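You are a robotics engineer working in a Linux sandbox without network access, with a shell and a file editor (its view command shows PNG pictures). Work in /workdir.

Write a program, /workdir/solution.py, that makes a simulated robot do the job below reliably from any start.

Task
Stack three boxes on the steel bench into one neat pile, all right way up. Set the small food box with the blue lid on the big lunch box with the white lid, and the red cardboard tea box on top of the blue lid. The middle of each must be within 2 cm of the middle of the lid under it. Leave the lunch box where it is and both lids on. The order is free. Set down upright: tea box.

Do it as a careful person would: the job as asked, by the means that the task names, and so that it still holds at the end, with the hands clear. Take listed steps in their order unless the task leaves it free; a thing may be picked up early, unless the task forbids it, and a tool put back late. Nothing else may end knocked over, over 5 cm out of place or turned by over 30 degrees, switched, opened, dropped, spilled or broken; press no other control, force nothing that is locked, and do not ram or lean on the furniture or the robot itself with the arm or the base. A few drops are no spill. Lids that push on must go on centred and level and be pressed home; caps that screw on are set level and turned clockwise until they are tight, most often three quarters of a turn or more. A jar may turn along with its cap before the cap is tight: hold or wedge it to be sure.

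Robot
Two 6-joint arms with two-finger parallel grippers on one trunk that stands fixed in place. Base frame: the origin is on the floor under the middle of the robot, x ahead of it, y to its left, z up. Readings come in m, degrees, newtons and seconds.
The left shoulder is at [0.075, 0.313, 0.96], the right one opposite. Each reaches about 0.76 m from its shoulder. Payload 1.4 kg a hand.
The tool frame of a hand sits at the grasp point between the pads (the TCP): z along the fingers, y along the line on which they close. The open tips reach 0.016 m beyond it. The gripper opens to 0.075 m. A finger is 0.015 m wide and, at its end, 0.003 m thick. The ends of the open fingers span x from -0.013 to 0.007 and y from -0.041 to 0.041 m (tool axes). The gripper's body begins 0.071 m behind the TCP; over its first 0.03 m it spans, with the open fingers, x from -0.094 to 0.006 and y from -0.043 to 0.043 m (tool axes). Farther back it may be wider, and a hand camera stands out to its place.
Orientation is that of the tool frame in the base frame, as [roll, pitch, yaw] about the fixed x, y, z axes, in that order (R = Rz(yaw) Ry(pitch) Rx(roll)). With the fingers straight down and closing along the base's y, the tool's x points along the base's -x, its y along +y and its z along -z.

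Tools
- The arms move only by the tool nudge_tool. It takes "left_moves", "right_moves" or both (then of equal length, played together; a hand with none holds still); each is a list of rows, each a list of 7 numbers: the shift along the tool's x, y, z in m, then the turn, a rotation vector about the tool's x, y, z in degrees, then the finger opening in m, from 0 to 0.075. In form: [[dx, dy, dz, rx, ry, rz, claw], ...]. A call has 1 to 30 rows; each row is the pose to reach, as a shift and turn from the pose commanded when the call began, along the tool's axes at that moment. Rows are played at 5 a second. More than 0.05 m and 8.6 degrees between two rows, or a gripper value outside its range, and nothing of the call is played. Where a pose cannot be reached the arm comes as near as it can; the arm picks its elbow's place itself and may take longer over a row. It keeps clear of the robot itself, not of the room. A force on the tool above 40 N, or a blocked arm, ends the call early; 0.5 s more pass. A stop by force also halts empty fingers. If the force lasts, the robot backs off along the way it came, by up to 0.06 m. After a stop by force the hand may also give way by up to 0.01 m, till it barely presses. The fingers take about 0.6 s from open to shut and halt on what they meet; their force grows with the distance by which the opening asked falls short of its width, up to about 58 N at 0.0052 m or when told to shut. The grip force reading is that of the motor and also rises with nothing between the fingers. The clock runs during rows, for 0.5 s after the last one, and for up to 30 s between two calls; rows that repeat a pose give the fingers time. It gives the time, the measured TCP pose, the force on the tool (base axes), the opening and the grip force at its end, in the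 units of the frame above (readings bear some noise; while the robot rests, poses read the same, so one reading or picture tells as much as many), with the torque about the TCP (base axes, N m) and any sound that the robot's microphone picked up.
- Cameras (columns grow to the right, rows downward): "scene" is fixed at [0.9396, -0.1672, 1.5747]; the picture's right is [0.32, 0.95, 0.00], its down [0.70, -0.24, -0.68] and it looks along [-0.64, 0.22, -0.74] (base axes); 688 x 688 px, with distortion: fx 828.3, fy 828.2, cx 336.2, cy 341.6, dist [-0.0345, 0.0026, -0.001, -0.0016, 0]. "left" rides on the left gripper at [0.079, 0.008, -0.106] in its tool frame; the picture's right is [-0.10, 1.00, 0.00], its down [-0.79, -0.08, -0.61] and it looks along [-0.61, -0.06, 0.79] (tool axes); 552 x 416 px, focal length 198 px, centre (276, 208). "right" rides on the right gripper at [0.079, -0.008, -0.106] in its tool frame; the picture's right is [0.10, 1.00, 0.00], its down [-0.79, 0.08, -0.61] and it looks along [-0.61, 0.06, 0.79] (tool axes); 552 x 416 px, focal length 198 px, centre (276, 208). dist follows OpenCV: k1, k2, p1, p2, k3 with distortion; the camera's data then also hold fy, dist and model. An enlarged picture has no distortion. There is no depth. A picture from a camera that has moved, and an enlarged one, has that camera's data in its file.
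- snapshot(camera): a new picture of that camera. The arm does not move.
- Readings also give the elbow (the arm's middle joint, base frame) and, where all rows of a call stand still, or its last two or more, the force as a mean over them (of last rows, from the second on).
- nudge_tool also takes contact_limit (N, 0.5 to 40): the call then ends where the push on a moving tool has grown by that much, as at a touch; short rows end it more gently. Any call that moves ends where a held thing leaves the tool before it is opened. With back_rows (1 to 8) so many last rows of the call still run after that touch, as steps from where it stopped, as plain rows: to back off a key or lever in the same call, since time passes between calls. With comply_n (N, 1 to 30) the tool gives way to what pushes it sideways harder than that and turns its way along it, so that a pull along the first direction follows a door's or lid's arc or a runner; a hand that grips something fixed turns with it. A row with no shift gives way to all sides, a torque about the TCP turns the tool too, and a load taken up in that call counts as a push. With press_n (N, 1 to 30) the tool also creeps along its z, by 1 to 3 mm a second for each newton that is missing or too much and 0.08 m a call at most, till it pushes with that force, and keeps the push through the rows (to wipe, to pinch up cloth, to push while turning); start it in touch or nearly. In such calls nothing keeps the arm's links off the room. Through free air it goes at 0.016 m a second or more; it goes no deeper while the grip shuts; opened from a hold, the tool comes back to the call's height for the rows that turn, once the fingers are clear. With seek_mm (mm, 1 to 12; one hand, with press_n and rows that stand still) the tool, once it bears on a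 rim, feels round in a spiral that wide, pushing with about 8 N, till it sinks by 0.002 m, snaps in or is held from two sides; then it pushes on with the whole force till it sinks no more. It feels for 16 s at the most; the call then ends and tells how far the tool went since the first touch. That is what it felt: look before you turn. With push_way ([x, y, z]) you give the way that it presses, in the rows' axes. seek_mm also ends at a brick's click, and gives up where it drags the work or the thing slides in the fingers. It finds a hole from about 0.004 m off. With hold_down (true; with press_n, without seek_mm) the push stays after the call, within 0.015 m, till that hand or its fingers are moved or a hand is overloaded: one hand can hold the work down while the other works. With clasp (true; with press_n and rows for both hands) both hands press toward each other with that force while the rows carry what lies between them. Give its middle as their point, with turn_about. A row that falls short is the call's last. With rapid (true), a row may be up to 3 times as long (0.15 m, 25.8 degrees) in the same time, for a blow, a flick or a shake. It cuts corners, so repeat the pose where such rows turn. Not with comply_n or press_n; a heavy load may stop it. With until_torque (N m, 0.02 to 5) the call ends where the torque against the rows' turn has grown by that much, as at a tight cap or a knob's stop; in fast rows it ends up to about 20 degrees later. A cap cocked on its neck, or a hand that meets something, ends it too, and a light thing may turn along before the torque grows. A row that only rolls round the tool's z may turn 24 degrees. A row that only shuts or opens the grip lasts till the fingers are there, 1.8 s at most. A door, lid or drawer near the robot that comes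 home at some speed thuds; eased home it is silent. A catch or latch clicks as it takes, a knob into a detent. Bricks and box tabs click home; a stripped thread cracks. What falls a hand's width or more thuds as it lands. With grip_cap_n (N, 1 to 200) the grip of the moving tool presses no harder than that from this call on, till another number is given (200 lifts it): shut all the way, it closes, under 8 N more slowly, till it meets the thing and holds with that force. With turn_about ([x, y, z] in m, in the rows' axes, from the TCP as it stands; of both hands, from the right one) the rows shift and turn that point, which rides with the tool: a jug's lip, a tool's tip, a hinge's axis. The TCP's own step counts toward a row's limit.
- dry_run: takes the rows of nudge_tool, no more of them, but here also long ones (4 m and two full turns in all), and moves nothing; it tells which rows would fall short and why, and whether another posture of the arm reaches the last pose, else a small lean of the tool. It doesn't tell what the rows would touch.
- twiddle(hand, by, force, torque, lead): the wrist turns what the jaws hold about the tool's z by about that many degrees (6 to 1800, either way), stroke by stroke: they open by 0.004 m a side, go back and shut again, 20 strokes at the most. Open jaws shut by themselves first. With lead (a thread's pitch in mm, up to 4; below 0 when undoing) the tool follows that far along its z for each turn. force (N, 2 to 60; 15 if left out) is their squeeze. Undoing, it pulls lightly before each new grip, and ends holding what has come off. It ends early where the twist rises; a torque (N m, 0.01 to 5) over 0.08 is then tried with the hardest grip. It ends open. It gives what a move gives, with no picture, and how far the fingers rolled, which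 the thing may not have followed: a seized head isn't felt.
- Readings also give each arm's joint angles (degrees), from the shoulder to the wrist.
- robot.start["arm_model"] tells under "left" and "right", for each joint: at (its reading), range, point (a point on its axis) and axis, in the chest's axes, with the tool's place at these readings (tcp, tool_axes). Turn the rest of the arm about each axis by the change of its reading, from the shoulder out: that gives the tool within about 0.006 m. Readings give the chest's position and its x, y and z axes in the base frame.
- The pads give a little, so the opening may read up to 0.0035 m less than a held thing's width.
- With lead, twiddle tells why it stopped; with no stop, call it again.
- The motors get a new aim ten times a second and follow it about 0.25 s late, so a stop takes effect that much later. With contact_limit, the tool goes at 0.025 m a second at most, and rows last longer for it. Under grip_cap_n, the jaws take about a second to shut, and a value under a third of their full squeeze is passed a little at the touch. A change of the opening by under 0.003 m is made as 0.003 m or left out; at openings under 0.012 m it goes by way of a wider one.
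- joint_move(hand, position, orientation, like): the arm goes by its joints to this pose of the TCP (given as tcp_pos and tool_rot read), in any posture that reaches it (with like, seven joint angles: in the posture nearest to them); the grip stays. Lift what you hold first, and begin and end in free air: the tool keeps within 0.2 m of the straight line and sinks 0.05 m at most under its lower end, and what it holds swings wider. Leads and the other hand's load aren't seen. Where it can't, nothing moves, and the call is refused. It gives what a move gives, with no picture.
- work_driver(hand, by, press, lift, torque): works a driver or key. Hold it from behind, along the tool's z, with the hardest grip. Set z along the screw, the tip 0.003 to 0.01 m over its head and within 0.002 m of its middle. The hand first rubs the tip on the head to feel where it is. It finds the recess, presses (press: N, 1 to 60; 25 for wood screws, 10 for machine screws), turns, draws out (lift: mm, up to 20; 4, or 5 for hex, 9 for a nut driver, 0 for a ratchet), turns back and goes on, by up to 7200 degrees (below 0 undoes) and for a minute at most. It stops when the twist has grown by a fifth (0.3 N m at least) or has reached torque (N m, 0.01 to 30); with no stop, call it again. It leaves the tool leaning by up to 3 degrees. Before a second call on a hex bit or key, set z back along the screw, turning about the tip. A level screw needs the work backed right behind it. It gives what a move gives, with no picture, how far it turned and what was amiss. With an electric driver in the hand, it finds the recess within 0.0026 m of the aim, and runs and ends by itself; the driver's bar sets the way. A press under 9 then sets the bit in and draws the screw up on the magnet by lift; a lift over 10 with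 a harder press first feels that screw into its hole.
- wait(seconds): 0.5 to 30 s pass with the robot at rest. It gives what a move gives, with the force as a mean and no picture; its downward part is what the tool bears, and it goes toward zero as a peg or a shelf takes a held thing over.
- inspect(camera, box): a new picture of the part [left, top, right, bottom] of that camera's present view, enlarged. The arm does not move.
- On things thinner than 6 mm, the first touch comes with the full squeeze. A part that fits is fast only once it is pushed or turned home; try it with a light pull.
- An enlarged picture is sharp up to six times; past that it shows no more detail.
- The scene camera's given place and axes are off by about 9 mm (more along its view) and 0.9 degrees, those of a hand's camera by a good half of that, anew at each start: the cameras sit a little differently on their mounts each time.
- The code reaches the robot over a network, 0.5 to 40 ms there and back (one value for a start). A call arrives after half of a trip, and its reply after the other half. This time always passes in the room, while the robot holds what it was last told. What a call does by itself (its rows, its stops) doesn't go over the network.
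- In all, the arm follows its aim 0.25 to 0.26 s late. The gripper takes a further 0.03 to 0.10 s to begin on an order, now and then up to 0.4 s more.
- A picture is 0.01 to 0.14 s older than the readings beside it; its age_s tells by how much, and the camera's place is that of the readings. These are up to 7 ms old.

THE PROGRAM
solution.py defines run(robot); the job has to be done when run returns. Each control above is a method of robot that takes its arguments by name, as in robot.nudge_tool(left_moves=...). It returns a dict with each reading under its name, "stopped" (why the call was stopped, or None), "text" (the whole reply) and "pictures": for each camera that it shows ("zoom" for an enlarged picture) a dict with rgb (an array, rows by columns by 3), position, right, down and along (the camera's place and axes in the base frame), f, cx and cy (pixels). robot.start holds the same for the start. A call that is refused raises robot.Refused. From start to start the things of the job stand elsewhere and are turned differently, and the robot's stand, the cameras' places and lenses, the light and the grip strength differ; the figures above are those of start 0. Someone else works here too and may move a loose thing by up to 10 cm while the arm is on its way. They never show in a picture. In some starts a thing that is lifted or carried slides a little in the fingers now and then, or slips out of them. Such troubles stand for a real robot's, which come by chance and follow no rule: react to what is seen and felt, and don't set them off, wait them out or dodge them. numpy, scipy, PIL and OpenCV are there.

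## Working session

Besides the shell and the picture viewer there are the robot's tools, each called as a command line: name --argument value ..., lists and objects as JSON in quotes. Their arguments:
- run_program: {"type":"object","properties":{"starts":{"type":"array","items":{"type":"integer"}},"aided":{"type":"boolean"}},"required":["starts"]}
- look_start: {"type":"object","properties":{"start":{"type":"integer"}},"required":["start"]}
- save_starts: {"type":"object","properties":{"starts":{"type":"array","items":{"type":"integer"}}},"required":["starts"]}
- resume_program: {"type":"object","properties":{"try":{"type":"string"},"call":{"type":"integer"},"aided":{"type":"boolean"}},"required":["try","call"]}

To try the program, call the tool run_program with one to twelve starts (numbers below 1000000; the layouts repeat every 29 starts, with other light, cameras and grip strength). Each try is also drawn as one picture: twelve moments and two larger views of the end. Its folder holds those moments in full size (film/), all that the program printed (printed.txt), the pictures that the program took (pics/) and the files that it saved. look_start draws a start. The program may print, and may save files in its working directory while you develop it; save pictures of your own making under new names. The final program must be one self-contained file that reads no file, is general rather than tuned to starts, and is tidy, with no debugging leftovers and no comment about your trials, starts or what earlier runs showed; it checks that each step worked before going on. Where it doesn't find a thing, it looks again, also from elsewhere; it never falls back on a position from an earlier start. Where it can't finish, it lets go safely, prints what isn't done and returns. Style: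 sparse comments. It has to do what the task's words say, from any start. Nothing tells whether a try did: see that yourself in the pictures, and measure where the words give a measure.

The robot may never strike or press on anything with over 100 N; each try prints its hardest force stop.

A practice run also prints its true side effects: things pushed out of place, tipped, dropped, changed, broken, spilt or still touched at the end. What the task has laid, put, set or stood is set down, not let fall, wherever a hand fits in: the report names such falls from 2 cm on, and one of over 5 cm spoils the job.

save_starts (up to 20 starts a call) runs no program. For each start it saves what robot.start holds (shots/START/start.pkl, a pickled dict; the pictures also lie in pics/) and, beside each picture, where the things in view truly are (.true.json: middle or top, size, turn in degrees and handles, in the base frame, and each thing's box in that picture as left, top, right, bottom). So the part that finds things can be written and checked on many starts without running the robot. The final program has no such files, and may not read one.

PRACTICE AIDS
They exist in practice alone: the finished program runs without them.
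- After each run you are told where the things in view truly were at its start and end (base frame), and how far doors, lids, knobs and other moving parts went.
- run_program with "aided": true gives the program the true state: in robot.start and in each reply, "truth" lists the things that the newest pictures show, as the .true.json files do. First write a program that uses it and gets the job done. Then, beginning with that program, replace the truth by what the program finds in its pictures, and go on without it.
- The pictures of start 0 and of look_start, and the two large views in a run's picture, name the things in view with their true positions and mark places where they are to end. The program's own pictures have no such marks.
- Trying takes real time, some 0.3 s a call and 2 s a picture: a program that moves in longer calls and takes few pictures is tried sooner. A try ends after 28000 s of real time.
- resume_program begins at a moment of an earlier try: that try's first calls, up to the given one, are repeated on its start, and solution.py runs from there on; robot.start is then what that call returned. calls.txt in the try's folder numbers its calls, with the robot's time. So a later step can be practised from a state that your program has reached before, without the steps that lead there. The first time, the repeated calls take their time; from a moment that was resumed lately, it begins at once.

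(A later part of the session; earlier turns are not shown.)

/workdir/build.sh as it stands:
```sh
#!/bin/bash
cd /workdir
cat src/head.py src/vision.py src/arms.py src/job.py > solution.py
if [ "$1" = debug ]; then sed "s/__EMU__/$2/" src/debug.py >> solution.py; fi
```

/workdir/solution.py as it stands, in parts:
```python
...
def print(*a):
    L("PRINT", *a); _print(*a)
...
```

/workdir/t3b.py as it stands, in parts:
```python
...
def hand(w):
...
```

```bash
cd /workdir && W=210 ./lg 031_start2 160 380 all | grep -v "track\|search\|align\|watch" | grep -v " go .*w 0.07\| shift" | sed 's/true food[^|]*|/true/; s/| lunc.*//' | head -90
```

```text
 161.2 set down food [0.434 -0.001 0.866] y89.6 tool [0.372 0.002 0.934] y-127.3 t103.7 q [41. 14. 0. 151. -63. 94. 90.]
 163.5 go l 2 calls [0.36 0.002 0.938] miss [1. -1. -3.] lag [-0. -1. 3.] w 0.0441 F [1.5, -0.5, -3.2]
 164.8 go l 1 calls [0.328 0.001 0.937] miss [-2. 1. 2.] lag [-2. 0. 5.] w 0.0441 F [2.8, -0.8, -1.8]
 168.5 survey lunc [0.434 -0.001 0.8 ] y89.7 | food [0.433 -0. 0.866] y-89.3 | tea [0.399 -0.254 0.8 ] y0.4 offsets 1 inf RELERR [-1. 2. -0.] tilt 0/0 RELERR [-0. -0. 0.] tilt 0/0
 168.5 true tea [0.407, -0.264, 0.839] y0.0 
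 168.5 plan tea dip 64 heading 0
 168.5 EMULATE shuffle tea [-0.084 0.048 0. ] [0.315 -0.205 0.8 ] y10.3
 175.0 plan tea dip 64 heading 0
 178.8 locate tea [0.399 -0.254 0.8 ] y0.4 True err [-17. 8. -4.] [0.8 1.9 0. ]
 178.8 true tea [0.407, -0.264, 0.839] y0.0 
 184.2 home_in tea [0.399 -0.254 0.8 ] y0.4 None err [-16. 7. -3.] [0.4 1.7 0.1]
 184.2 true tea [0.407, -0.264, 0.839] y0.0 
 186.2 home_in tea [0.399 -0.254 0.8 ] y0.4 None err [-15. 7. -2.] [0.5 1.8 0.1]
 186.2 true tea [0.407, -0.264, 0.839] y0.0 
 192.9 picked tea w 0.064 q [8. 7. 0. 132. 13. 93. 6.]
 196.3 go r 3 calls [0.375 -0.254 0.864] miss [-2. 0. -3.] lag [4. -0. -1.] w 0.064 F [0.5, 0.2, 1.3]
 196.3 held tea q [0.78 0.48 0.54 0.83 0.68] #32 w 0.064 drot [-0.3 -0.8 0.5] dp [0. 1. -1.] => [0.401 -0.249 0.826] y0.1 t0.6 err [-15. 11. -0.] 
 196.3 true tea [0.409, -0.262, 0.86] y0.0 t1 
 200.3 go r 1 calls [0.375 -0.25 1.009] miss [1. 0. 5.] lag [4. -0. 9.] w 0.064 F [-1.0, 0.1, -3.9]
 202.9 go r 2 calls [0.288 -0.212 1.012] miss [3. 1. 1.] lag [4. 2. 3.] w 0.064 F [2.1, 0.2, 0.8]
 202.9 held tea q [0.77 0.54 0.5 0.81 0.81] #35 w 0.064 drot [-0.6 0.6 1.4] dp [1. 0. 0.] => [0.31 -0.21 0.97] y9.1 t2.4 err [-15. 9. -1.] 
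 202.9 true tea [0.32, -0.223, 1.006] y10.0 t2 
 208.2 go r 3 calls [0.294 -0.21 0.862] miss [-3. -0. 0.] lag [6. 2. 5.] w 0.064 F [-2.0, -0.8, -2.4]
 208.2 held tea q [0.74 0.46 0.52 0.82 0.65] #38 w 0.064 drot [0.2 0.5 1. ] dp [1. 0. 1.] => [0.317 -0.211 0.82 ] y10.6 t1.2 err [-16. 4. -2.] 
 208.2 true tea [0.327, -0.219, 0.857] y12.0 t1 
 210.0 go r 1 calls [0.288 -0.211 0.861] miss [2. 1. 2.] lag [5. 3. 7.] w 0.064 F [1.1, -0.6, -2.7]
 210.0 held tea q [0.75 0.44 0.5 0.77 0.63] #41 w 0.064 drot [0.1 2.2 0.5] dp [2. 0. 1.] => [0.315 -0.211 0.817] y11.2 t1.9 err [-13. 0. -3.] 
 210.0 true tea [0.323, -0.217, 0.856] y11.0 t1 
 211.9 go r 1 calls [0.291 -0.21 0.864] miss [1. 0. 0.] lag [4. 3. 7.] w 0.064 F [-0.1, -1.3, -2.8]
 211.9 held tea q [0.77 0.39 0.5 0.8 0.68] #44 w 0.064 drot [0.2 1.9 0.9] dp [2. 0. 1.] => [0.312 -0.208 0.82 ] y9.7 t1.9 err [-15. -1. -4.] 
 211.9 true tea [0.322, -0.213, 0.86] y10.0 t2 
 214.0 lower to 0.8452
 223.7 set down tea [0.315 -0.205 0.8 ] y10.3 tool [0.297 -0.207 0.842] y-169.6 t152.0 q [21. -7. 0. 146. 14. 93. 10.]
 237.7 survey lunc [0.434 -0.001 0.8 ] y89.7 | food [0.434 0. 0.866] y-88.9 | tea [0.32 -0.208 0.8 ] y10.9 offsets 1 inf RELERR [0. 2. -0.] tilt 0/0 RELERR [-3. -12. 0.] tilt 0/0
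 237.7 true tea [0.33, -0.207, 0.839] y10.0 
 244.2 EMULATE shuffled tea [0.321 -0.197 0.8 ] y10.1
 244.2 plan tea dip 40 heading 0
 248.0 locate tea [0.321 -0.2 0.8 ] y9.5 False err [-17. 3. -5.] [0.8 1.5 -0.5]
 248.0 true tea [0.33, -0.207, 0.839] y10.0 
 248.0 plan tea dip 64 heading 0
 252.2 locate tea [0.321 -0.2 0.8 ] y9.5 True err [-19. 2. -4.] [1.8 1.5 -0.5]
 252.2 true tea [0.33, -0.207, 0.839] y10.0 
 255.2 home_in tea [0.321 -0.2 0.8 ] y9.5 None err [-17. 2. -3.] [1.3 1.4 -0.3]
 255.2 true tea [0.33, -0.207, 0.839] y10.0 
 257.1 home_in tea [0.321 -0.2 0.8 ] y9.5 None err [-16. 1. -4.] [0.9 1.4 -0.3]
 257.1 true tea [0.33, -0.207, 0.839] y10.0 
 263.6 picked tea w 0.0633 q [22. -6. 0. 145. 14. 95. 12.]
 265.9 go r 2 calls [0.299 -0.202 0.864] miss [-1. -1. -4.] lag [6. 2. 4.] w 0.0633 F [-2.7, -1.9, -2.0]
 265.9 held tea q [0.77 0.41 0.56 0.81 0.74] #53 w 0.0633 drot [-0.4 -0.6 -0.6] dp [0. 0. -1.] => [0.323 -0.196 0.827] y10.0 t0.5 err [-15. 3. -1.] 
 265.9 true tea [0.331, -0.206, 0.863] y10.0 t1 
 269.2 STOPPED stopped in row 8 (right hand): the held thing left the tool; the commanded pose is now the measured one
 275.6 PRINT Looking again: the right arm was stopped (stopped in row 8 (right hand): the held thing left the tool; the commanded pose is now the measured one).
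 282.5 survey lunc [0.434 -0.001 0.8 ] y89.7 | food [0.434 -0. 0.866] y-88.6 | tea [0.299 -0.203 0.8 ] y14.9 offsets 1 inf RELERR [-0. 2. -0.] tilt 0/0 RELERR [-2. -1. 0.] tilt 0/0
 282.5 true tea [0.307, -0.213, 0.839] y16.0 
 288.7 plan tea dip 72 heading 0
 293.1 locate tea [0.299 -0.203 0.8 ] y14.9 True err [-17. 5. -7.] [2.1 0.5 -0.7]
 293.1 true tea [0.307, -0.213, 0.839] y16.0 
 296.7 home_in tea [0.299 -0.203 0.8 ] y14.9 None err [-15. 6. -3.] [1.4 0. -0.4]
 296.7 true tea [0.307, -0.213, 0.839] y16.0 
 298.6 home_in tea [0.299 -0.203 0.8 ] y14.9 None err [-13. 5. -3.] [0.9 0.3 -0.2]
 298.6 true tea [0.307, -0.213, 0.839] y16.0 
 305.1 picked tea w 0.0633 q [20. -4. 0. 142. 24. 91. 5.]
 306.7 go r 1 calls [0.27 -0.21 0.859] miss [7. 2. 2.] lag [5. 1. 6.] w 0.063 F [0.8, 0.1, -2.4]
 306.7 held tea q [0.72 0.38 0.5 0.71 0.39] #61 w 0.063 drot [0.4 -3.1 -0.2] dp [11. 0. 12.] => [0.287 -0.202 0.805] y14.6 t1.5 err [-13. 9. -3.] 
 306.7 true tea [0.296, -0.216, 0.839] y16.0 
 311.0 go r 1 calls [0.27 -0.207 1.032] miss [-1. 0. -2.] lag [2. 2. 4.] w 0.0584 F [-2.7, 0.1, -5.1]
 314.7 go r 2 calls [0.285 -0.207 1.029] miss [-3. -2. -1.] lag [3. 0. 4.] w 0.0584 F [-3.1, -0.2, -4.2]
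 314.7 held tea q [0.25 0.42 0.32 0.77 0.75] #64 w 0.0584 drot [0.1 4.2 -0.8] dp [13. 1. 14.] => [0.289 -0.195 0.968] y14.9 t7.4 err [-21. 17. -4.] 
 314.7 true tea [0.304, -0.216, 0.99] y16.0 t2 
 317.9 go r 1 calls [0.284 -0.209 0.88 ] miss [-3. 0. -0.] lag [0. 1. -4.] w 0.0584 F [0.6, 1.1, 5.9]
 317.9 held tea q [0.34 0.48 0.51 0.74 0.54] #67 w 0.0584 drot [0.5 -1. -0.8] dp [23. 0. 26.] => [0.305 -0.209 0.81 ] y15.5 t3.8 err [-13. 12. -3.] 
 317.9 true tea [0.313, -0.227, 0.842] y17.0 t3 
 321.0 go r 2 calls [0.288 -0.207 0.893] miss [0. -0. 0.] lag [4. 2. 5.] w 0.0584 F [-3.2, -2.2, -2.8]
 321.0 held tea q [0.34 0.46 0.46 0.81 0.61] #70 w 0.0584 drot [0.9 -1.1 -0.9] dp [24. -0. 26.] => [0.298 -0.206 0.821] y15.4 t1.5 err [-11. 10. -3.] 
 321.0 true tea [0.308, -0.222, 0.854] y16.0 t2 
 323.0 lower to 0.8735
 329.3 set down tea [0.299 -0.203 0.8 ] y14.9 tool [0.294 -0.205 0.863] y-165.9 t163.8 q [19. -5. 0. 136. 30. 91. 4.]
 335.9 PRINT Looking again: the place for the tea is out of reach.
 342.6 survey lunc [0.434 -0.001 0.8 ] y89.6 | food [0.432 -0.001 0.866] y-88.9 | tea [0.305 -0.207 0.8 ] y15.1 offsets 2 inf RELERR [-1. 0. -0.] tilt 0/0 RELERR [-1. -0. 0.] tilt 0/0
 342.6 true tea [0.314, -0.216, 0.839] y16.0 
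 348.9 plan tea dip 72 heading 0
 353.4 locate tea [0.305 -0.207 0.8 ] y15.1 True err [-18. 5. -7.] [2.2 0.3 -0.5]
 353.4 true tea [0.314, -0.216, 0.839] y16.0 
 356.9 home_in tea [0.305 -0.207 0.8 ] y15.1 None err [-15. 5. -3.] [1.5 -0. -0.1]
 356.9 true tea [0.314, -0.216, 0.839] y16.0 
 358.7 home_in tea [0.305 -0.207 0.8 ] y15.1 None err [-14. 5. -2.] [1.5 -0. -0.1]
 358.7 true tea [0.314, -0.216, 0.839] y16.0 
 366.0 picked tea w 0.063 q [18. -3. 0. 141. 24. 89. 3.]
 367.1 go r 1 calls [0.275 -0.215 0.859] miss [5. 2. 2.] lag [4. 2. 6.] w 0.063 F [0.2, 0.2, -3.4]
 367.1 held tea q [0.74 0.42 0.48 0.78 0.39] #78 w 0.063 drot [0.5 -0.7 0.7] dp [-1. -0. 0.] => [0.299 -0.209 0.82 ] y13.6 t0.8 err [-15. 5. -1.] 
```

```bash
cd /workdir && for d in runs/0{1[5-9],2*,3*}_start*; do [ -f $d/log.txt ] || continue; n=$(grep -c "STOPPED.*right hand.*left the tool" $d/log.txt); m=$(grep -c "STOPPED.*left hand.*left the tool" $d/log.txt); k=$(grep -c "PRINT.*left the fingers" $d/log.txt); p=$(grep -c "picked tea" $d/log.txt); [ $((n+m+k)) -gt 0 ] && echo "$(basename $d) right=$n left=$m other=$k picks=$p"; done; ls -d runs/0{1[5-9],2*,3*}_start* | wc -l
```

```text
017_start8 right=1 left=0 other=0 picks=2
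018_start12 right=1 left=0 other=0 picks=2
018_start14 right=2 left=0 other=2 picks=3
019_start14 right=1 left=0 other=0 picks=2
020_start25 right=1 left=0 other=0 picks=2
020_start31 right=1 left=0 other=0 picks=2
024_start46 right=1 left=0 other=0 picks=2
025_start100 right=1 left=0 other=0 picks=2
025_start110 right=1 left=0 other=0 picks=2
026_start115 right=1 left=0 other=0 picks=1
028_start100 right=1 left=0 other=0 picks=2
028_start173 right=1 left=0 other=0 picks=2
029_start27 right=1 left=1 other=0 picks=2
031_start2 right=2 left=0 other=0 picks=4
031_start27 right=0 left=1 other=0 picks=2
103
```

```bash
cd /workdir && W=210 ./lg 031_start2 366 385 all | grep -v "track\|search\|align\|watch" | sed 's/true food[^|]*|/true/; s/| lunc.*//' | head -20;  W=210 ./lg 031_start2 90 135 all | grep -v "track\|search\|align\|watch" | sed 's/| tea.*//' | grep "plan\|PRINT\|TEXT\|survey\|picked" | cut -c1-160
```

```text
 366.0 picked tea w 0.063 q [18. -3. 0. 141. 24. 89. 3.]
 367.1 go r 1 calls [0.275 -0.215 0.859] miss [5. 2. 2.] lag [4. 2. 6.] w 0.063 F [0.2, 0.2, -3.4]
 367.1 held tea q [0.74 0.42 0.48 0.78 0.39] #78 w 0.063 drot [0.5 -0.7 0.7] dp [-1. -0. 0.] => [0.299 -0.209 0.82 ] y13.6 t0.8 err [-15. 5. -1.] 
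 367.1 true tea [0.308, -0.218, 0.858] y16.0 t2 
 370.1 STOPPED stopped in row 8 (right hand): the held thing left the tool; the commanded pose is now the measured one
 376.5 PRINT Looking again: the right arm was stopped (stopped in row 8 (right hand): the held thing left the tool; the commanded pose is now the measured one).
 115.2 PRINT Looking again: the fingers missed the food.
 115.2 survey lunc [0.434 -0.001 0.8 ] y89.6 | food [0.372 0.253 0.8 ] y-89.4 
 115.2 plan food dip 20 heading 42
```

```bash
cd /workdir && for d in runs/0{1[5-9],2*,3*}_start*; do [ -f $d/log.txt ] || continue; grep -q "STOPPED.*left the tool" $d/log.txt || continue; echo "== $(basename $d)"; awk '/picked/{t0=$1; what=$3} /  go /{last=$0} /STOPPED.*left the tool/{match($0,/row [0-9]+/); r=substr($0,RSTART,RLENGTH); printf "   %s +%.1fs %s | ", what, $1-t0, r; sub(/miss.*/,"",last); print last}' $d/log.txt | sed 's/  */ /g'; done | paste -sd' ' | sed 's/== /\n/g'
```

```text
017_start8  tea +1.9s row 3 | 92.7 go r 2 calls [ 0.462 -0.262 0.857]  
018_start12  tea +6.0s row 8 | 118.3 go r 2 calls [ 0.458 -0.141 0.876]  
018_start14  tea +5.5s row 8 | 90.7 go r 2 calls [ 0.432 -0.184 0.874]   tea +5.4s row 8 | 121.5 go r 2 calls [ 0.424 -0.187 0.875]  
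019_start14  tea +5.7s row 6 | 96.3 go r 2 calls [ 0.435 -0.183 0.863]  
020_start25  tea +5.6s row 6 | 88.4 go r 2 calls [ 0.498 -0.213 0.86 ]  
020_start31  tea +4.9s row 5 | 87.2 go r 2 calls [ 0.391 -0.274 0.862]  
024_start46  tea +5.5s row 7 | 99.2 go r 2 calls [ 0.446 -0.225 0.861]  
025_start100  tea +5.4s row 7 | 93.2 go r 2 calls [ 0.368 -0.193 0.861]  
025_start110  tea +6.0s row 7 | 87.4 go r 2 calls [ 0.368 -0.276 0.86 ]  
026_start115  tea +5.7s row 7 | 94.7 go r 2 calls [ 0.366 -0.317 0.861]  
028_start100  tea +5.0s row 6 | 91.7 go r 2 calls [ 0.368 -0.194 0.865]  
028_start173  tea +4.7s row 7 | 84.5 go r 2 calls [ 0.371 -0.299 0.863]  
029_start27  food +73.2s row 1 | 133.0 go l 1 calls [0.335 0.184 0.868]   tea +5.8s row 9 | 213.8 go r 2 calls [ 0.379 -0.39 0.865]  
031_start2  tea +5.6s row 8 | 265.9 go r 2 calls [ 0.299 -0.202 0.864]   tea +4.1s row 8 | 367.1 go r 1 calls [ 0.275 -0.215 0.859]  
031_start27  food +52.4s row 1 | 111.9 go l 1 calls [0.3 0.195 0.868] 
```

```bash
cd /workdir && cp -r src /tmp/src_bak_031 && ./build.sh && wc -l solution.py && awk 'length>120' solution.py | wc -l; grep -n "truth\|open(\|pickle\|debug\|TODO\|trial" solution.py; python -m pyflakes solution.py 2>&1 | head; python - <<'EOF'
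import ast,re
src=open('/workdir/solution.py').read();t=ast.parse(src)
names=set()
for n in ast.walk(t):
    if isinstance(n,(ast.FunctionDef,ast.ClassDef)): names.add(n.name)
    if isinstance(n,ast.Attribute) and isinstance(n.ctx,ast.Store): names.add(n.attr)
for n in t.body:
    if isinstance(n,ast.Assign):
        for x in ast.walk(n.targets[0]):
            if isinstance(x,ast.Name): names.add(x.id)
print([n for n in names if len(re.findall(r'\b%s\b'%n,src))<2])
for f in ast.walk(t):
    if isinstance(f,ast.FunctionDef):
        st={x.id for x in ast.walk(f) if isinstance(x,ast.Name) and isinstance(x.ctx,ast.Store)}|{a.arg for a in f.args.args}
        ld={x.id for x in ast.walk(f) if isinstance(x,ast.Name) and isinstance(x.ctx,ast.Load)}
        u=st-ld-{'_','self'}
        if u: print(f.name,u)
EOF
grep -n "#" solution.py
```

```text
1201 solution.py
0
python3.13: No module named pyflakes
['run', '__mul__', '__call__']
straddle_vantage {'tool'}
114:            # A shaded skirt leaves the edge of the bright top as the only clear one.
343:            # Blur and glare swell or shrink a whole outline, which must not be taken for a change of distance.
704:# choices: (tool pose, the box's pose in the jaws, cost); way and the tool poses are given in the box's own frame.
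```

run_program --starts '[51,55,5000,5001,5002,5003,5004,5005,5006,5007,5008,5009]' --aided false

```text
start 51: the simulator could not run this start; take another

start 55: the simulator could not run this start; take another

start 5000: the program ran to its end; ended at 126 s after 121 calls; force stops 0; side effects: none; picture: runs/032_start5000/film.png
truly, at the start (base frame, m): food box middle [0.53, 0.27, 0.83], turned -90.0 degrees; lid middle [0.54, 0.04, 0.861], turned -90.0 degrees; tea box middle [0.49, -0.176, 0.839], turned 0.0 degrees; lid middle [0.53, 0.27, 0.859], turned -90.0 degrees; handleless tea cup middle [0.685, -0.285, 0.839], turned -90.0 degrees; tumbler middle [0.7, -0.2, 0.846], turned -90.0 degrees; teapot lid middle [0.72, -0.408, 0.903], turned 80.0 degrees; teapot middle [0.72, -0.41, 0.847], turned 80.0 degrees; lunch box middle [0.54, 0.04, 0.831], turned -90.0 degrees; mug middle [0.7, -0.075, 0.847], turned -70.0 degrees; toaster browning dial middle [0.797, -0.19, 0.838], turned to 100.0 degrees (shut 0.0, open 250.0); toaster cancel button middle [0.8, -0.13, 0.838], slid to -0.0 (shut 0.0, open 0.002)
truly, at the end (base frame, m): food box middle [0.544, 0.04, 0.896], turned -90.0 degrees; lid middle [0.54, 0.04, 0.861], turned -90.0 degrees; tea box middle [0.544, 0.047, 0.973], turned 85.0 degrees; lid middle [0.544, 0.04, 0.925], turned -90.0 degrees
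truly, parts that move: toaster browning dial turns from 0 (shut) to 250 (open) degrees: 100 at the start, 100 to 100 on the way, 100 at the end; toaster cancel button slides from 0 (shut) to 2 (open) mm: -0 at the start, -0 to -0 on the way, -0 at the end; top bench unit drawer slides from 0 (shut) to 605 (open) mm: 0 at the start, 0 to 0 on the way, 0 at the end; kettle switch turns from 0 (shut) to 14 (open) degrees: 0 at the start, 0 to 0 on the way, 0 at the end; second bench unit drawer slides from 0 (shut) to 605 (open) mm: 0 at the start, 0 to 0 on the way, 0 at the end; toaster lever slides from 0 (shut) to 76 (open) mm: -0 at the start, -0 to -0 on the way, -0 at the end
Done: the food box stands on the lunch box, 3 mm from the middle.
Done: the tea box stands on the food box, 3 mm from the middle.

start 5001: the program ran to its end; ended at 127 s after 118 calls; force stops 0; side effects: none; picture: runs/032_start5001/film.png
truly, at the start (base frame, m): food box middle [0.43, 0.22, 0.83], turned -90.0 degrees; lid middle [0.44, -0.01, 0.861], turned -90.0 degrees; tea box middle [0.366, -0.186, 0.839], turned 0.0 degrees; lid middle [0.43, 0.22, 0.859], turned -90.0 degrees; handleless tea cup middle [0.585, -0.335, 0.839], turned -90.0 degrees; tumbler middle [0.6, -0.25, 0.846], turned -90.0 degrees; teapot lid middle [0.62, -0.458, 0.903], turned 80.0 degrees; mug middle [0.6, -0.125, 0.847], turned -70.0 degrees; teapot middle [0.62, -0.46, 0.847], turned 80.0 degrees; lunch box middle [0.44, -0.01, 0.831], turned -90.0 degrees; top bench unit drawer middle [0.597, -0.022, 0.688], slid to 0.0 (shut 0.0, open 0.605); mug middle [0.66, -0.01, 0.847], turned -120.0 degrees; measuring jug middle [0.8, -0.385, 0.862], turned 10.0 degrees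; toaster lever middle [0.806, -0.21, 0.926], slid to -0.0 (shut 0.0, open 0.076); handleless tea cup middle [0.755, -0.055, 0.839], turned -90.0 degrees; toaster middle [0.837, -0.21, 0.895], turned -90.0 degrees
truly, at the end (base frame, m): food box middle [0.443, -0.008, 0.896], turned -89.0 degrees; lid middle [0.44, -0.01, 0.861], turned -90.0 degrees; tea box middle [0.446, -0.005, 0.973], turned 90.0 degrees; lid middle [0.443, -0.008, 0.925], turned -89.0 degrees; teapot lid middle [0.62, -0.458, 0.903], turned 80.0 degrees
truly, parts that move: top bench unit drawer slides from 0 (shut) to 605 (open) mm: 0 at the start, 0 to 0 on the way, 0 at the end; toaster lever slides from 0 (shut) to 76 (open) mm: -0 at the start, -0 to -0 on the way, -0 at the end; kettle switch turns from 0 (shut) to 14 (open) degrees: 0 at the start, 0 to 0 on the way, 0 at the end; toaster browning dial turns from 0 (shut) to 250 (open) degrees: 100 at the start, 100 to 100 on the way, 100 at the end; second bench unit drawer slides from 0 (shut) to 605 (open) mm: 0 at the start, 0 to 0 on the way, 0 at the end; kettle lid turns from 0 (shut) to 82 (open) degrees: -0 at the start, -0 to -0 on the way, -0 at the end
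Done: the food box stands on the lunch box, 3 mm from the middle.
Done: the tea box stands on the food box, 3 mm from the middle.

start 5002: the program ran to its end; ended at 130 s after 126 calls; force stops 0; side effects: none; picture: runs/032_start5002/film.png
truly, at the start (base frame, m): food box middle [0.48, 0.22, 0.83], turned -90.0 degrees; lid middle [0.49, -0.01, 0.861], turned -90.0 degrees; tea box middle [0.442, -0.176, 0.839], turned 0.0 degrees; lid middle [0.48, 0.22, 0.859], turned -90.0 degrees; handleless tea cup middle [0.635, -0.335, 0.839], turned -90.0 degrees; tumbler middle [0.65, -0.25, 0.846], turned -90.0 degrees; lunch box middle [0.49, -0.01, 0.831], turned -90.0 degrees; mug middle [0.65, -0.125, 0.847], turned -70.0 degrees; teapot lid middle [0.67, -0.458, 0.903], turned 80.0 degrees; teapot middle [0.67, -0.46, 0.847], turned 80.0 degrees; toaster browning dial middle [0.747, -0.24, 0.838], turned to 100.0 degrees (shut 0.0, open 250.0); toaster cancel button middle [0.75, -0.18, 0.838], slid to -0.0 (shut 0.0, open 0.002); top bench unit drawer middle [0.647, -0.022, 0.688], slid to 0.0 (shut 0.0, open 0.605); mug middle [0.71, -0.01, 0.847], turned -120.0 degrees
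truly, at the end (base frame, m): food box middle [0.49, -0.009, 0.896], turned -89.0 degrees; lid middle [0.49, -0.01, 0.861], turned -90.0 degrees; tea box middle [0.49, -0.005, 0.973], turned 93.0 degrees; lid middle [0.49, -0.009, 0.925], turned -89.0 degrees
truly, parts that move: toaster browning dial turns from 0 (shut) to 250 (open) degrees: 100 at the start, 100 to 100 on the way, 100 at the end; toaster cancel button slides from 0 (shut) to 2 (open) mm: -0 at the start, -0 to -0 on the way, -0 at the end; top bench unit drawer slides from 0 (shut) to 605 (open) mm: 0 at the start, 0 to 0 on the way, 0 at the end; kettle switch turns from 0 (shut) to 14 (open) degrees: 0 at the start, 0 to 0 on the way, 0 at the end; second bench unit drawer slides from 0 (shut) to 605 (open) mm: 0 at the start, 0 to 0 on the way, 0 at the end; toaster lever slides from 0 (shut) to 76 (open) mm: -0 at the start, -0 to -0 on the way, -0 at the end; kettle lid turns from 0 (shut) to 82 (open) degrees: -0 at the start, -0 to -0 on the way, -0 at the end
Done: the food box stands on the lunch box, 2 mm from the middle.
Done: the tea box stands on the food box, 5 mm from the middle.

start 5003: the program ran to its end; ended at 135 s after 124 calls; force stops 0; side effects: none; picture: runs/032_start5003/film.png
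truly, at the start (base frame, m): food box middle [0.48, 0.27, 0.83], turned -90.0 degrees; lid middle [0.49, 0.04, 0.861], turned -90.0 degrees; tea box middle [0.493, -0.171, 0.839], turned 0.0 degrees; lid middle [0.48, 0.27, 0.859], turned -90.0 degrees; handleless tea cup middle [0.635, -0.285, 0.839], turned -90.0 degrees; tumbler middle [0.65, -0.2, 0.846], turned -90.0 degrees; teapot lid middle [0.67, -0.408, 0.903], turned 80.0 degrees; teapot middle [0.67, -0.41, 0.847], turned 80.0 degrees; lunch box middle [0.49, 0.04, 0.831], turned -90.0 degrees; mug middle [0.65, -0.075, 0.847], turned -70.0 degrees; toaster browning dial middle [0.747, -0.19, 0.838], turned to 100.0 degrees (shut 0.0, open 250.0); sponge middle [0.67, 0.365, 0.816]; measuring jug middle [0.85, -0.335, 0.862], turned 10.0 degrees
truly, at the end (base frame, m): food box middle [0.5, 0.04, 0.896], turned -85.0 degrees; lid middle [0.49, 0.04, 0.861], turned -90.0 degrees; tea box middle [0.499, 0.043, 0.973], turned 90.0 degrees; lid middle [0.5, 0.04, 0.925], turned -85.0 degrees
truly, parts that move: toaster browning dial turns from 0 (shut) to 250 (open) degrees: 100 at the start, 100 to 100 on the way, 100 at the end; top bench unit drawer slides from 0 (shut) to 605 (open) mm: 0 at the start, 0 to 0 on the way, 0 at the end; second bench unit drawer slides from 0 (shut) to 605 (open) mm: 0 at the start, 0 to 0 on the way, 0 at the end; toaster lever slides from 0 (shut) to 76 (open) mm: -0 at the start, -0 to -0 on the way, -0 at the end; kettle lid turns from 0 (shut) to 82 (open) degrees: -0 at the start, -0 to -0 on the way, -0 at the end
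Done: the food box stands on the lunch box, 9 mm from the middle.
Done: the tea box stands on the food box, 4 mm from the middle.

start 5004: the program ran to its end; ended at 131 s after 129 calls; force stops 0; side effects: none; picture: runs/032_start5004/film.png
truly, at the start (base frame, m): food box middle [0.48, 0.22, 0.83], turned -90.0 degrees; lid middle [0.49, -0.01, 0.861], turned -90.0 degrees; tea box middle [0.505, -0.318, 0.839], turned 0.0 degrees; lid middle [0.48, 0.22, 0.859], turned -90.0 degrees; handleless tea cup middle [0.635, -0.335, 0.839], turned -90.0 degrees; tumbler middle [0.65, -0.25, 0.846], turned -90.0 degrees; lunch box middle [0.49, -0.01, 0.831], turned -90.0 degrees; mug middle [0.65, -0.125, 0.847], turned -70.0 degrees; teapot lid middle [0.67, -0.458, 0.903], turned 80.0 degrees; teapot middle [0.67, -0.46, 0.847], turned 80.0 degrees; toaster browning dial middle [0.747, -0.24, 0.838], turned to 100.0 degrees (shut 0.0, open 250.0); toaster cancel button middle [0.75, -0.18, 0.838], slid to -0.0 (shut 0.0, open 0.002); top bench unit drawer middle [0.647, -0.022, 0.688], slid to 0.0 (shut 0.0, open 0.605); mug middle [0.71, -0.01, 0.847], turned -120.0 degrees
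truly, at the end (base frame, m): food box middle [0.493, -0.011, 0.896], turned -90.0 degrees; lid middle [0.49, -0.01, 0.861], turned -90.0 degrees; tea box middle [0.489, -0.006, 0.973], turned 92.0 degrees; lid middle [0.493, -0.011, 0.925], turned -90.0 degrees
truly, parts that move: toaster browning dial turns from 0 (shut) to 250 (open) degrees: 100 at the start, 100 to 100 on the way, 100 at the end; toaster cancel button slides from 0 (shut) to 2 (open) mm: -0 at the start, -0 to -0 on the way, -0 at the end; top bench unit drawer slides from 0 (shut) to 605 (open) mm: 0 at the start, 0 to 0 on the way, 0 at the end; kettle switch turns from 0 (shut) to 14 (open) degrees: 0 at the start, 0 to 0 on the way, 0 at the end; second bench unit drawer slides from 0 (shut) to 605 (open) mm: 0 at the start, 0 to 0 on the way, 0 at the end; toaster lever slides from 0 (shut) to 76 (open) mm: -0 at the start, -0 to -0 on the way, -0 at the end
Done: the food box stands on the lunch box, 3 mm from the middle.
Done: the tea box stands on the food box, 9 mm from the middle.

start 5005: the program ran to its end; ended at 133 s after 126 calls; force stops 0; side effects: none; picture: runs/032_start5005/film.png
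truly, at the start (base frame, m): food box middle [0.53, 0.27, 0.83], turned -90.0 degrees; lid middle [0.54, 0.04, 0.861], turned -90.0 degrees; tea box middle [0.452, -0.224, 0.839], turned 0.0 degrees; lid middle [0.53, 0.27, 0.859], turned -90.0 degrees; handleless tea cup middle [0.685, -0.285, 0.839], turned -90.0 degrees; tumbler middle [0.7, -0.2, 0.846], turned -90.0 degrees; teapot lid middle [0.72, -0.408, 0.903], turned 80.0 degrees; teapot middle [0.72, -0.41, 0.847], turned 80.0 degrees; lunch box middle [0.54, 0.04, 0.831], turned -90.0 degrees; mug middle [0.7, -0.075, 0.847], turned -70.0 degrees; toaster browning dial middle [0.797, -0.19, 0.838], turned to 100.0 degrees (shut 0.0, open 250.0); toaster cancel button middle [0.8, -0.13, 0.838], slid to -0.0 (shut 0.0, open 0.002)
truly, at the end (base frame, m): food box middle [0.543, 0.036, 0.896], turned -90.0 degrees; lid middle [0.54, 0.04, 0.861], turned -90.0 degrees; tea box middle [0.546, 0.04, 0.973], turned 85.0 degrees; lid middle [0.543, 0.036, 0.925], turned -90.0 degrees
truly, parts that move: toaster browning dial turns from 0 (shut) to 250 (open) degrees: 100 at the start, 100 to 100 on the way, 100 at the end; toaster cancel button slides from 0 (shut) to 2 (open) mm: -0 at the start, -0 to -0 on the way, -0 at the end; top bench unit drawer slides from 0 (shut) to 605 (open) mm: 0 at the start, 0 to 0 on the way, 0 at the end; kettle switch turns from 0 (shut) to 14 (open) degrees: 0 at the start, 0 to 0 on the way, 0 at the end; second bench unit drawer slides from 0 (shut) to 605 (open) mm: 0 at the start, 0 to 0 on the way, 0 at the end; toaster lever slides from 0 (shut) to 76 (open) mm: -0 at the start, -0 to -0 on the way, -0 at the end
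Done: the food box stands on the lunch box, 4 mm from the middle.
Done: the tea box stands on the food box, 1 mm from the middle.

start 5006: the program ran to its end; ended at 126 s after 118 calls; force stops 0; side effects: none; picture: runs/032_start5006/film.png
truly, at the start (base frame, m): food box middle [0.48, 0.27, 0.83], turned -90.0 degrees; lid middle [0.49, 0.04, 0.861], turned -90.0 degrees; tea box middle [0.485, -0.15, 0.839], turned 0.0 degrees; lid middle [0.48, 0.27, 0.859], turned -90.0 degrees; handleless tea cup middle [0.635, -0.285, 0.839], turned -90.0 degrees; tumbler middle [0.65, -0.2, 0.846], turned -90.0 degrees; teapot lid middle [0.67, -0.408, 0.903], turned 80.0 degrees; teapot middle [0.67, -0.41, 0.847], turned 80.0 degrees; lunch box middle [0.49, 0.04, 0.831], turned -90.0 degrees; mug middle [0.65, -0.075, 0.847], turned -70.0 degrees; toaster browning dial middle [0.747, -0.19, 0.838], turned to 100.0 degrees (shut 0.0, open 250.0); sponge middle [0.67, 0.365, 0.816]; measuring jug middle [0.85, -0.335, 0.862], turned 10.0 degrees
truly, at the end (base frame, m): food box middle [0.491, 0.039, 0.896], turned -89.0 degrees; lid middle [0.49, 0.04, 0.861], turned -90.0 degrees; tea box middle [0.499, 0.039, 0.973], turned 89.0 degrees; lid middle [0.491, 0.039, 0.925], turned -89.0 degrees
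truly, parts that move: toaster browning dial turns from 0 (shut) to 250 (open) degrees: 100 at the start, 100 to 100 on the way, 100 at the end; top bench unit drawer slides from 0 (shut) to 605 (open) mm: 0 at the start, 0 to 0 on the way, 0 at the end; kettle switch turns from 0 (shut) to 14 (open) degrees: 0 at the start, 0 to 0 on the way, 0 at the end; toaster lever slides from 0 (shut) to 76 (open) mm: -0 at the start, -0 to -0 on the way, -0 at the end; kettle lid turns from 0 (shut) to 82 (open) degrees: -0 at the start, -0 to -0 on the way, -0 at the end
Done: the food box stands on the lunch box, 1 mm from the middle.
Done: the tea box stands on the food box, 9 mm from the middle.

start 5007: the program ran to its end; ended at 179 s after 169 calls; force stops 0; side effects: none; picture: runs/032_start5007/film.png
truly, at the start (base frame, m): food box middle [0.43, 0.22, 0.83], turned -90.0 degrees; lid middle [0.44, -0.01, 0.861], turned -90.0 degrees; tea box middle [0.459, -0.209, 0.839], turned 0.0 degrees; lid middle [0.43, 0.22, 0.859], turned -90.0 degrees; handleless tea cup middle [0.585, -0.335, 0.839], turned -90.0 degrees; tumbler middle [0.6, -0.25, 0.846], turned -90.0 degrees; teapot lid middle [0.62, -0.458, 0.903], turned 80.0 degrees; mug middle [0.6, -0.125, 0.847], turned -70.0 degrees; teapot middle [0.62, -0.46, 0.847], turned 80.0 degrees; lunch box middle [0.44, -0.01, 0.831], turned -90.0 degrees; top bench unit drawer middle [0.597, -0.022, 0.688], slid to 0.0 (shut 0.0, open 0.605); mug middle [0.66, -0.01, 0.847], turned -120.0 degrees; measuring jug middle [0.8, -0.385, 0.862], turned 10.0 degrees; toaster lever middle [0.806, -0.21, 0.926], slid to -0.0 (shut 0.0, open 0.076); handleless tea cup middle [0.755, -0.055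, 0.839], turned -90.0 degrees; toaster middle [0.837, -0.21, 0.895], turned -90.0 degrees
truly, at the end (base frame, m): food box middle [0.44, -0.01, 0.896], turned -89.0 degrees; lid middle [0.44, -0.01, 0.861], turned -90.0 degrees; tea box middle [0.442, -0.003, 0.973], turned 92.0 degrees; lid middle [0.44, -0.01, 0.925], turned -89.0 degrees; teapot lid middle [0.62, -0.458, 0.903], turned 80.0 degrees
truly, parts that move: top bench unit drawer slides from 0 (shut) to 605 (open) mm: 0 at the start, 0 to 0 on the way, 0 at the end; toaster lever slides from 0 (shut) to 76 (open) mm: -0 at the start, -0 to -0 on the way, -0 at the end; kettle switch turns from 0 (shut) to 14 (open) degrees: 0 at the start, 0 to 0 on the way, 0 at the end; second bench unit drawer slides from 0 (shut) to 605 (open) mm: 0 at the start, 0 to 0 on the way, 0 at the end; toaster browning dial turns from 0 (shut) to 250 (open) degrees: 100 at the start, 100 to 100 on the way, 100 at the end; kettle lid turns from 0 (shut) to 82 (open) degrees: -0 at the start, -0 to -0 on the way, -0 at the end
Looking again: the right arm was stopped (stopped in row 5 (right hand): the held thing left the tool; the commanded pose is now the measured one).
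Done: the food box stands on the lunch box, 0 mm from the middle.
Done: the tea box stands on the food box, 5 mm from the middle.

start 5008: the program ran to its end; ended at 127 s after 121 calls; force stops 0; side effects: none; picture: runs/032_start5008/film.png
truly, at the start (base frame, m): food box middle [0.43, 0.22, 0.83], turned -90.0 degrees; lid middle [0.44, -0.01, 0.861], turned -90.0 degrees; tea box middle [0.428, -0.278, 0.839], turned 0.0 degrees; lid middle [0.43, 0.22, 0.859], turned -90.0 degrees; lunch box middle [0.44, -0.01, 0.831], turned -90.0 degrees; mug middle [0.6, -0.125, 0.847], turned -70.0 degrees; tumbler middle [0.6, -0.25, 0.846], turned -90.0 degrees
truly, at the end (base frame, m): food box middle [0.438, -0.006, 0.896], turned -89.0 degrees; lid middle [0.44, -0.009, 0.861], turned -90.0 degrees; tea box middle [0.441, 0.001, 0.972], turned 92.0 degrees; lid middle [0.438, -0.006, 0.925], turned -89.0 degrees
truly, parts that move: toaster cancel button slides from 0 (shut) to 2 (open) mm: -0 at the start, -0 to -0 on the way, -0 at the end; toaster browning dial turns from 0 (shut) to 250 (open) degrees: 100 at the start, 100 to 100 on the way, 100 at the end; top bench unit drawer slides from 0 (shut) to 605 (open) mm: 0 at the start, 0 to 0 on the way, 0 at the end; second bench unit drawer slides from 0 (shut) to 605 (open) mm: 0 at the start, 0 to 0 on the way, 0 at the end; kettle switch turns from 0 (shut) to 14 (open) degrees: 0 at the start, 0 to 0 on the way, 0 at the end; toaster lever slides from 0 (shut) to 76 (open) mm: -0 at the start, -0 to -0 on the way, -0 at the end
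Done: the food box stands on the lunch box, 5 mm from the middle.
Done: the tea box stands on the food box, 11 mm from the middle.

start 5009: the program ran to its end; ended at 137 s after 129 calls; force stops 0; side effects: none; picture: runs/032_start5009/film.png
truly, at the start (base frame, m): food box middle [0.48, 0.22, 0.83], turned -90.0 degrees; lid middle [0.49, -0.01, 0.861], turned -90.0 degrees; tea box middle [0.494, -0.16, 0.839], turned 0.0 degrees; lid middle [0.48, 0.22, 0.859], turned -90.0 degrees; handleless tea cup middle [0.635, -0.335, 0.839], turned -90.0 degrees; tumbler middle [0.65, -0.25, 0.846], turned -90.0 degrees; lunch box middle [0.49, -0.01, 0.831], turned -90.0 degrees; mug middle [0.65, -0.125, 0.847], turned -70.0 degrees; teapot lid middle [0.67, -0.458, 0.903], turned 80.0 degrees; teapot middle [0.67, -0.46, 0.847], turned 80.0 degrees; toaster browning dial middle [0.747, -0.24, 0.838], turned to 100.0 degrees (shut 0.0, open 250.0); toaster cancel button middle [0.75, -0.18, 0.838], slid to -0.0 (shut 0.0, open 0.002); top bench unit drawer middle [0.647, -0.022, 0.688], slid to 0.0 (shut 0.0, open 0.605); mug middle [0.71, -0.01, 0.847], turned -120.0 degrees
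truly, at the end (base frame, m): food box middle [0.488, -0.007, 0.896], turned -86.0 degrees; lid middle [0.49, -0.01, 0.861], turned -90.0 degrees; tea box middle [0.487, 0.001, 0.973], turned 95.0 degrees; lid middle [0.488, -0.007, 0.925], turned -86.0 degrees
truly, parts that move: toaster browning dial turns from 0 (shut) to 250 (open) degrees: 100 at the start, 100 to 100 on the way, 100 at the end; toaster cancel button slides from 0 (shut) to 2 (open) mm: -0 at the start, -0 to -0 on the way, -0 at the end; top bench unit drawer slides from 0 (shut) to 605 (open) mm: 0 at the start, 0 to 0 on the way, 0 at the end; kettle switch turns from 0 (shut) to 14 (open) degrees: 0 at the start, 0 to 0 on the way, 0 at the end; second bench unit drawer slides from 0 (shut) to 605 (open) mm: 0 at the start, 0 to 0 on the way, 0 at the end; toaster lever slides from 0 (shut) to 76 (open) mm: -0 at the start, -0 to -0 on the way, -0 at the end
Done: the food box stands on the lunch box, 5 mm from the middle.
Done: the tea box stands on the food box, 10 mm from the middle.
```

View /workdir/runs/032_start5007/film.png

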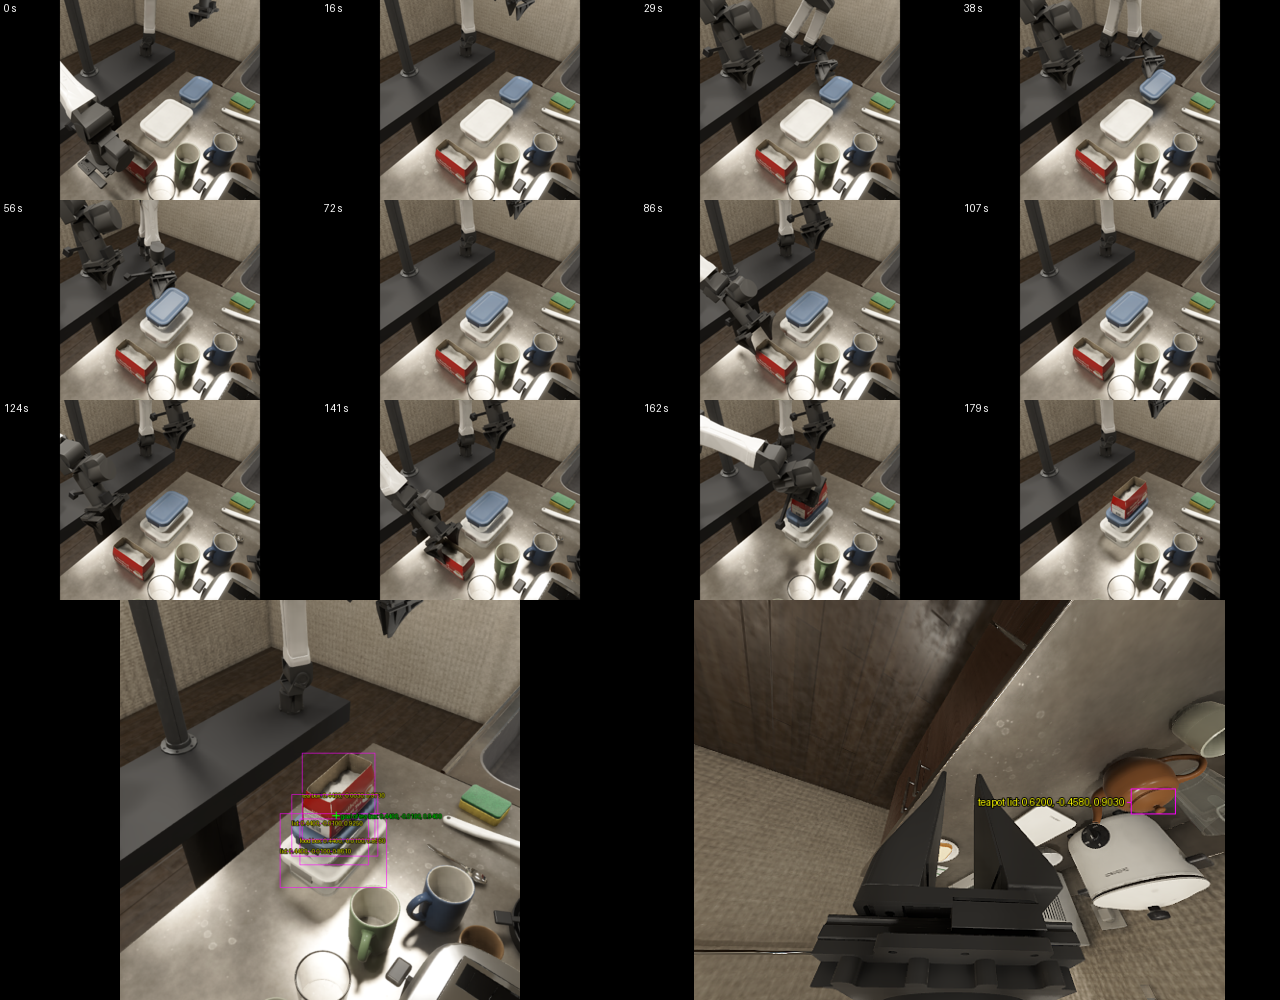

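```bash
cd /workdir && ls runs/032_start5000 runs/032_start5000/film runs/032_start5000/pics | head -70 | paste -sd' '; python - <<'EOF'
import glob,cv2,numpy as np
ims=[]
for d in sorted(glob.glob('runs/032_start50*')):
    f=sorted(glob.glob(d+'/pics/*scene.png'))[-1]
    im=cv2.imread(f)[190:560,130:500].copy();cv2.putText(im,d[-4:],(5,20),0,0.7,(0,255,255),2);ims.append(im)
cv2.imwrite('v/a.jpg',np.vstack([np.hstack(ims[:5]),np.hstack(ims[5:10])]))
EOF
```

```text
runs/032_start5000: calls.txt film film.png pics printed.txt solution.py  runs/032_start5000/film: 00_0s.png 01_12s.png 02_23s.png 03_29s.png 04_45s.png 05_57s.png 06_68s.png 07_79s.png 08_91s.png 09_100s.png 10_116s.png 11_126s.png  runs/032_start5000/pics: 000_left.json 000_left.png 000_right.json 000_right.png 000_scene.json 000_scene.png 006_right.json 006_right.png 008_right.json 008_right.png 011_left.json 011_left.png 013_left.json 013_left.png 016_scene.json 016_scene.png 017_scene.json 017_scene.png 020_right.json 020_right.png 021_scene.json 021_scene.png 022_right.json 022_right.png 025_scene.json 025_scene.png 026_right.json 026_right.png 027_left.json 027_left.png 030_scene.json 030_scene.png 031_right.json 031_right.png 032_left.json 032_left.png 035_scene.json 035_scene.png 036_right.json 036_right.png 037_left.json 037_left.png 044_scene.json 044_scene.png 045_right.json 045_right.png 046_left.json
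```

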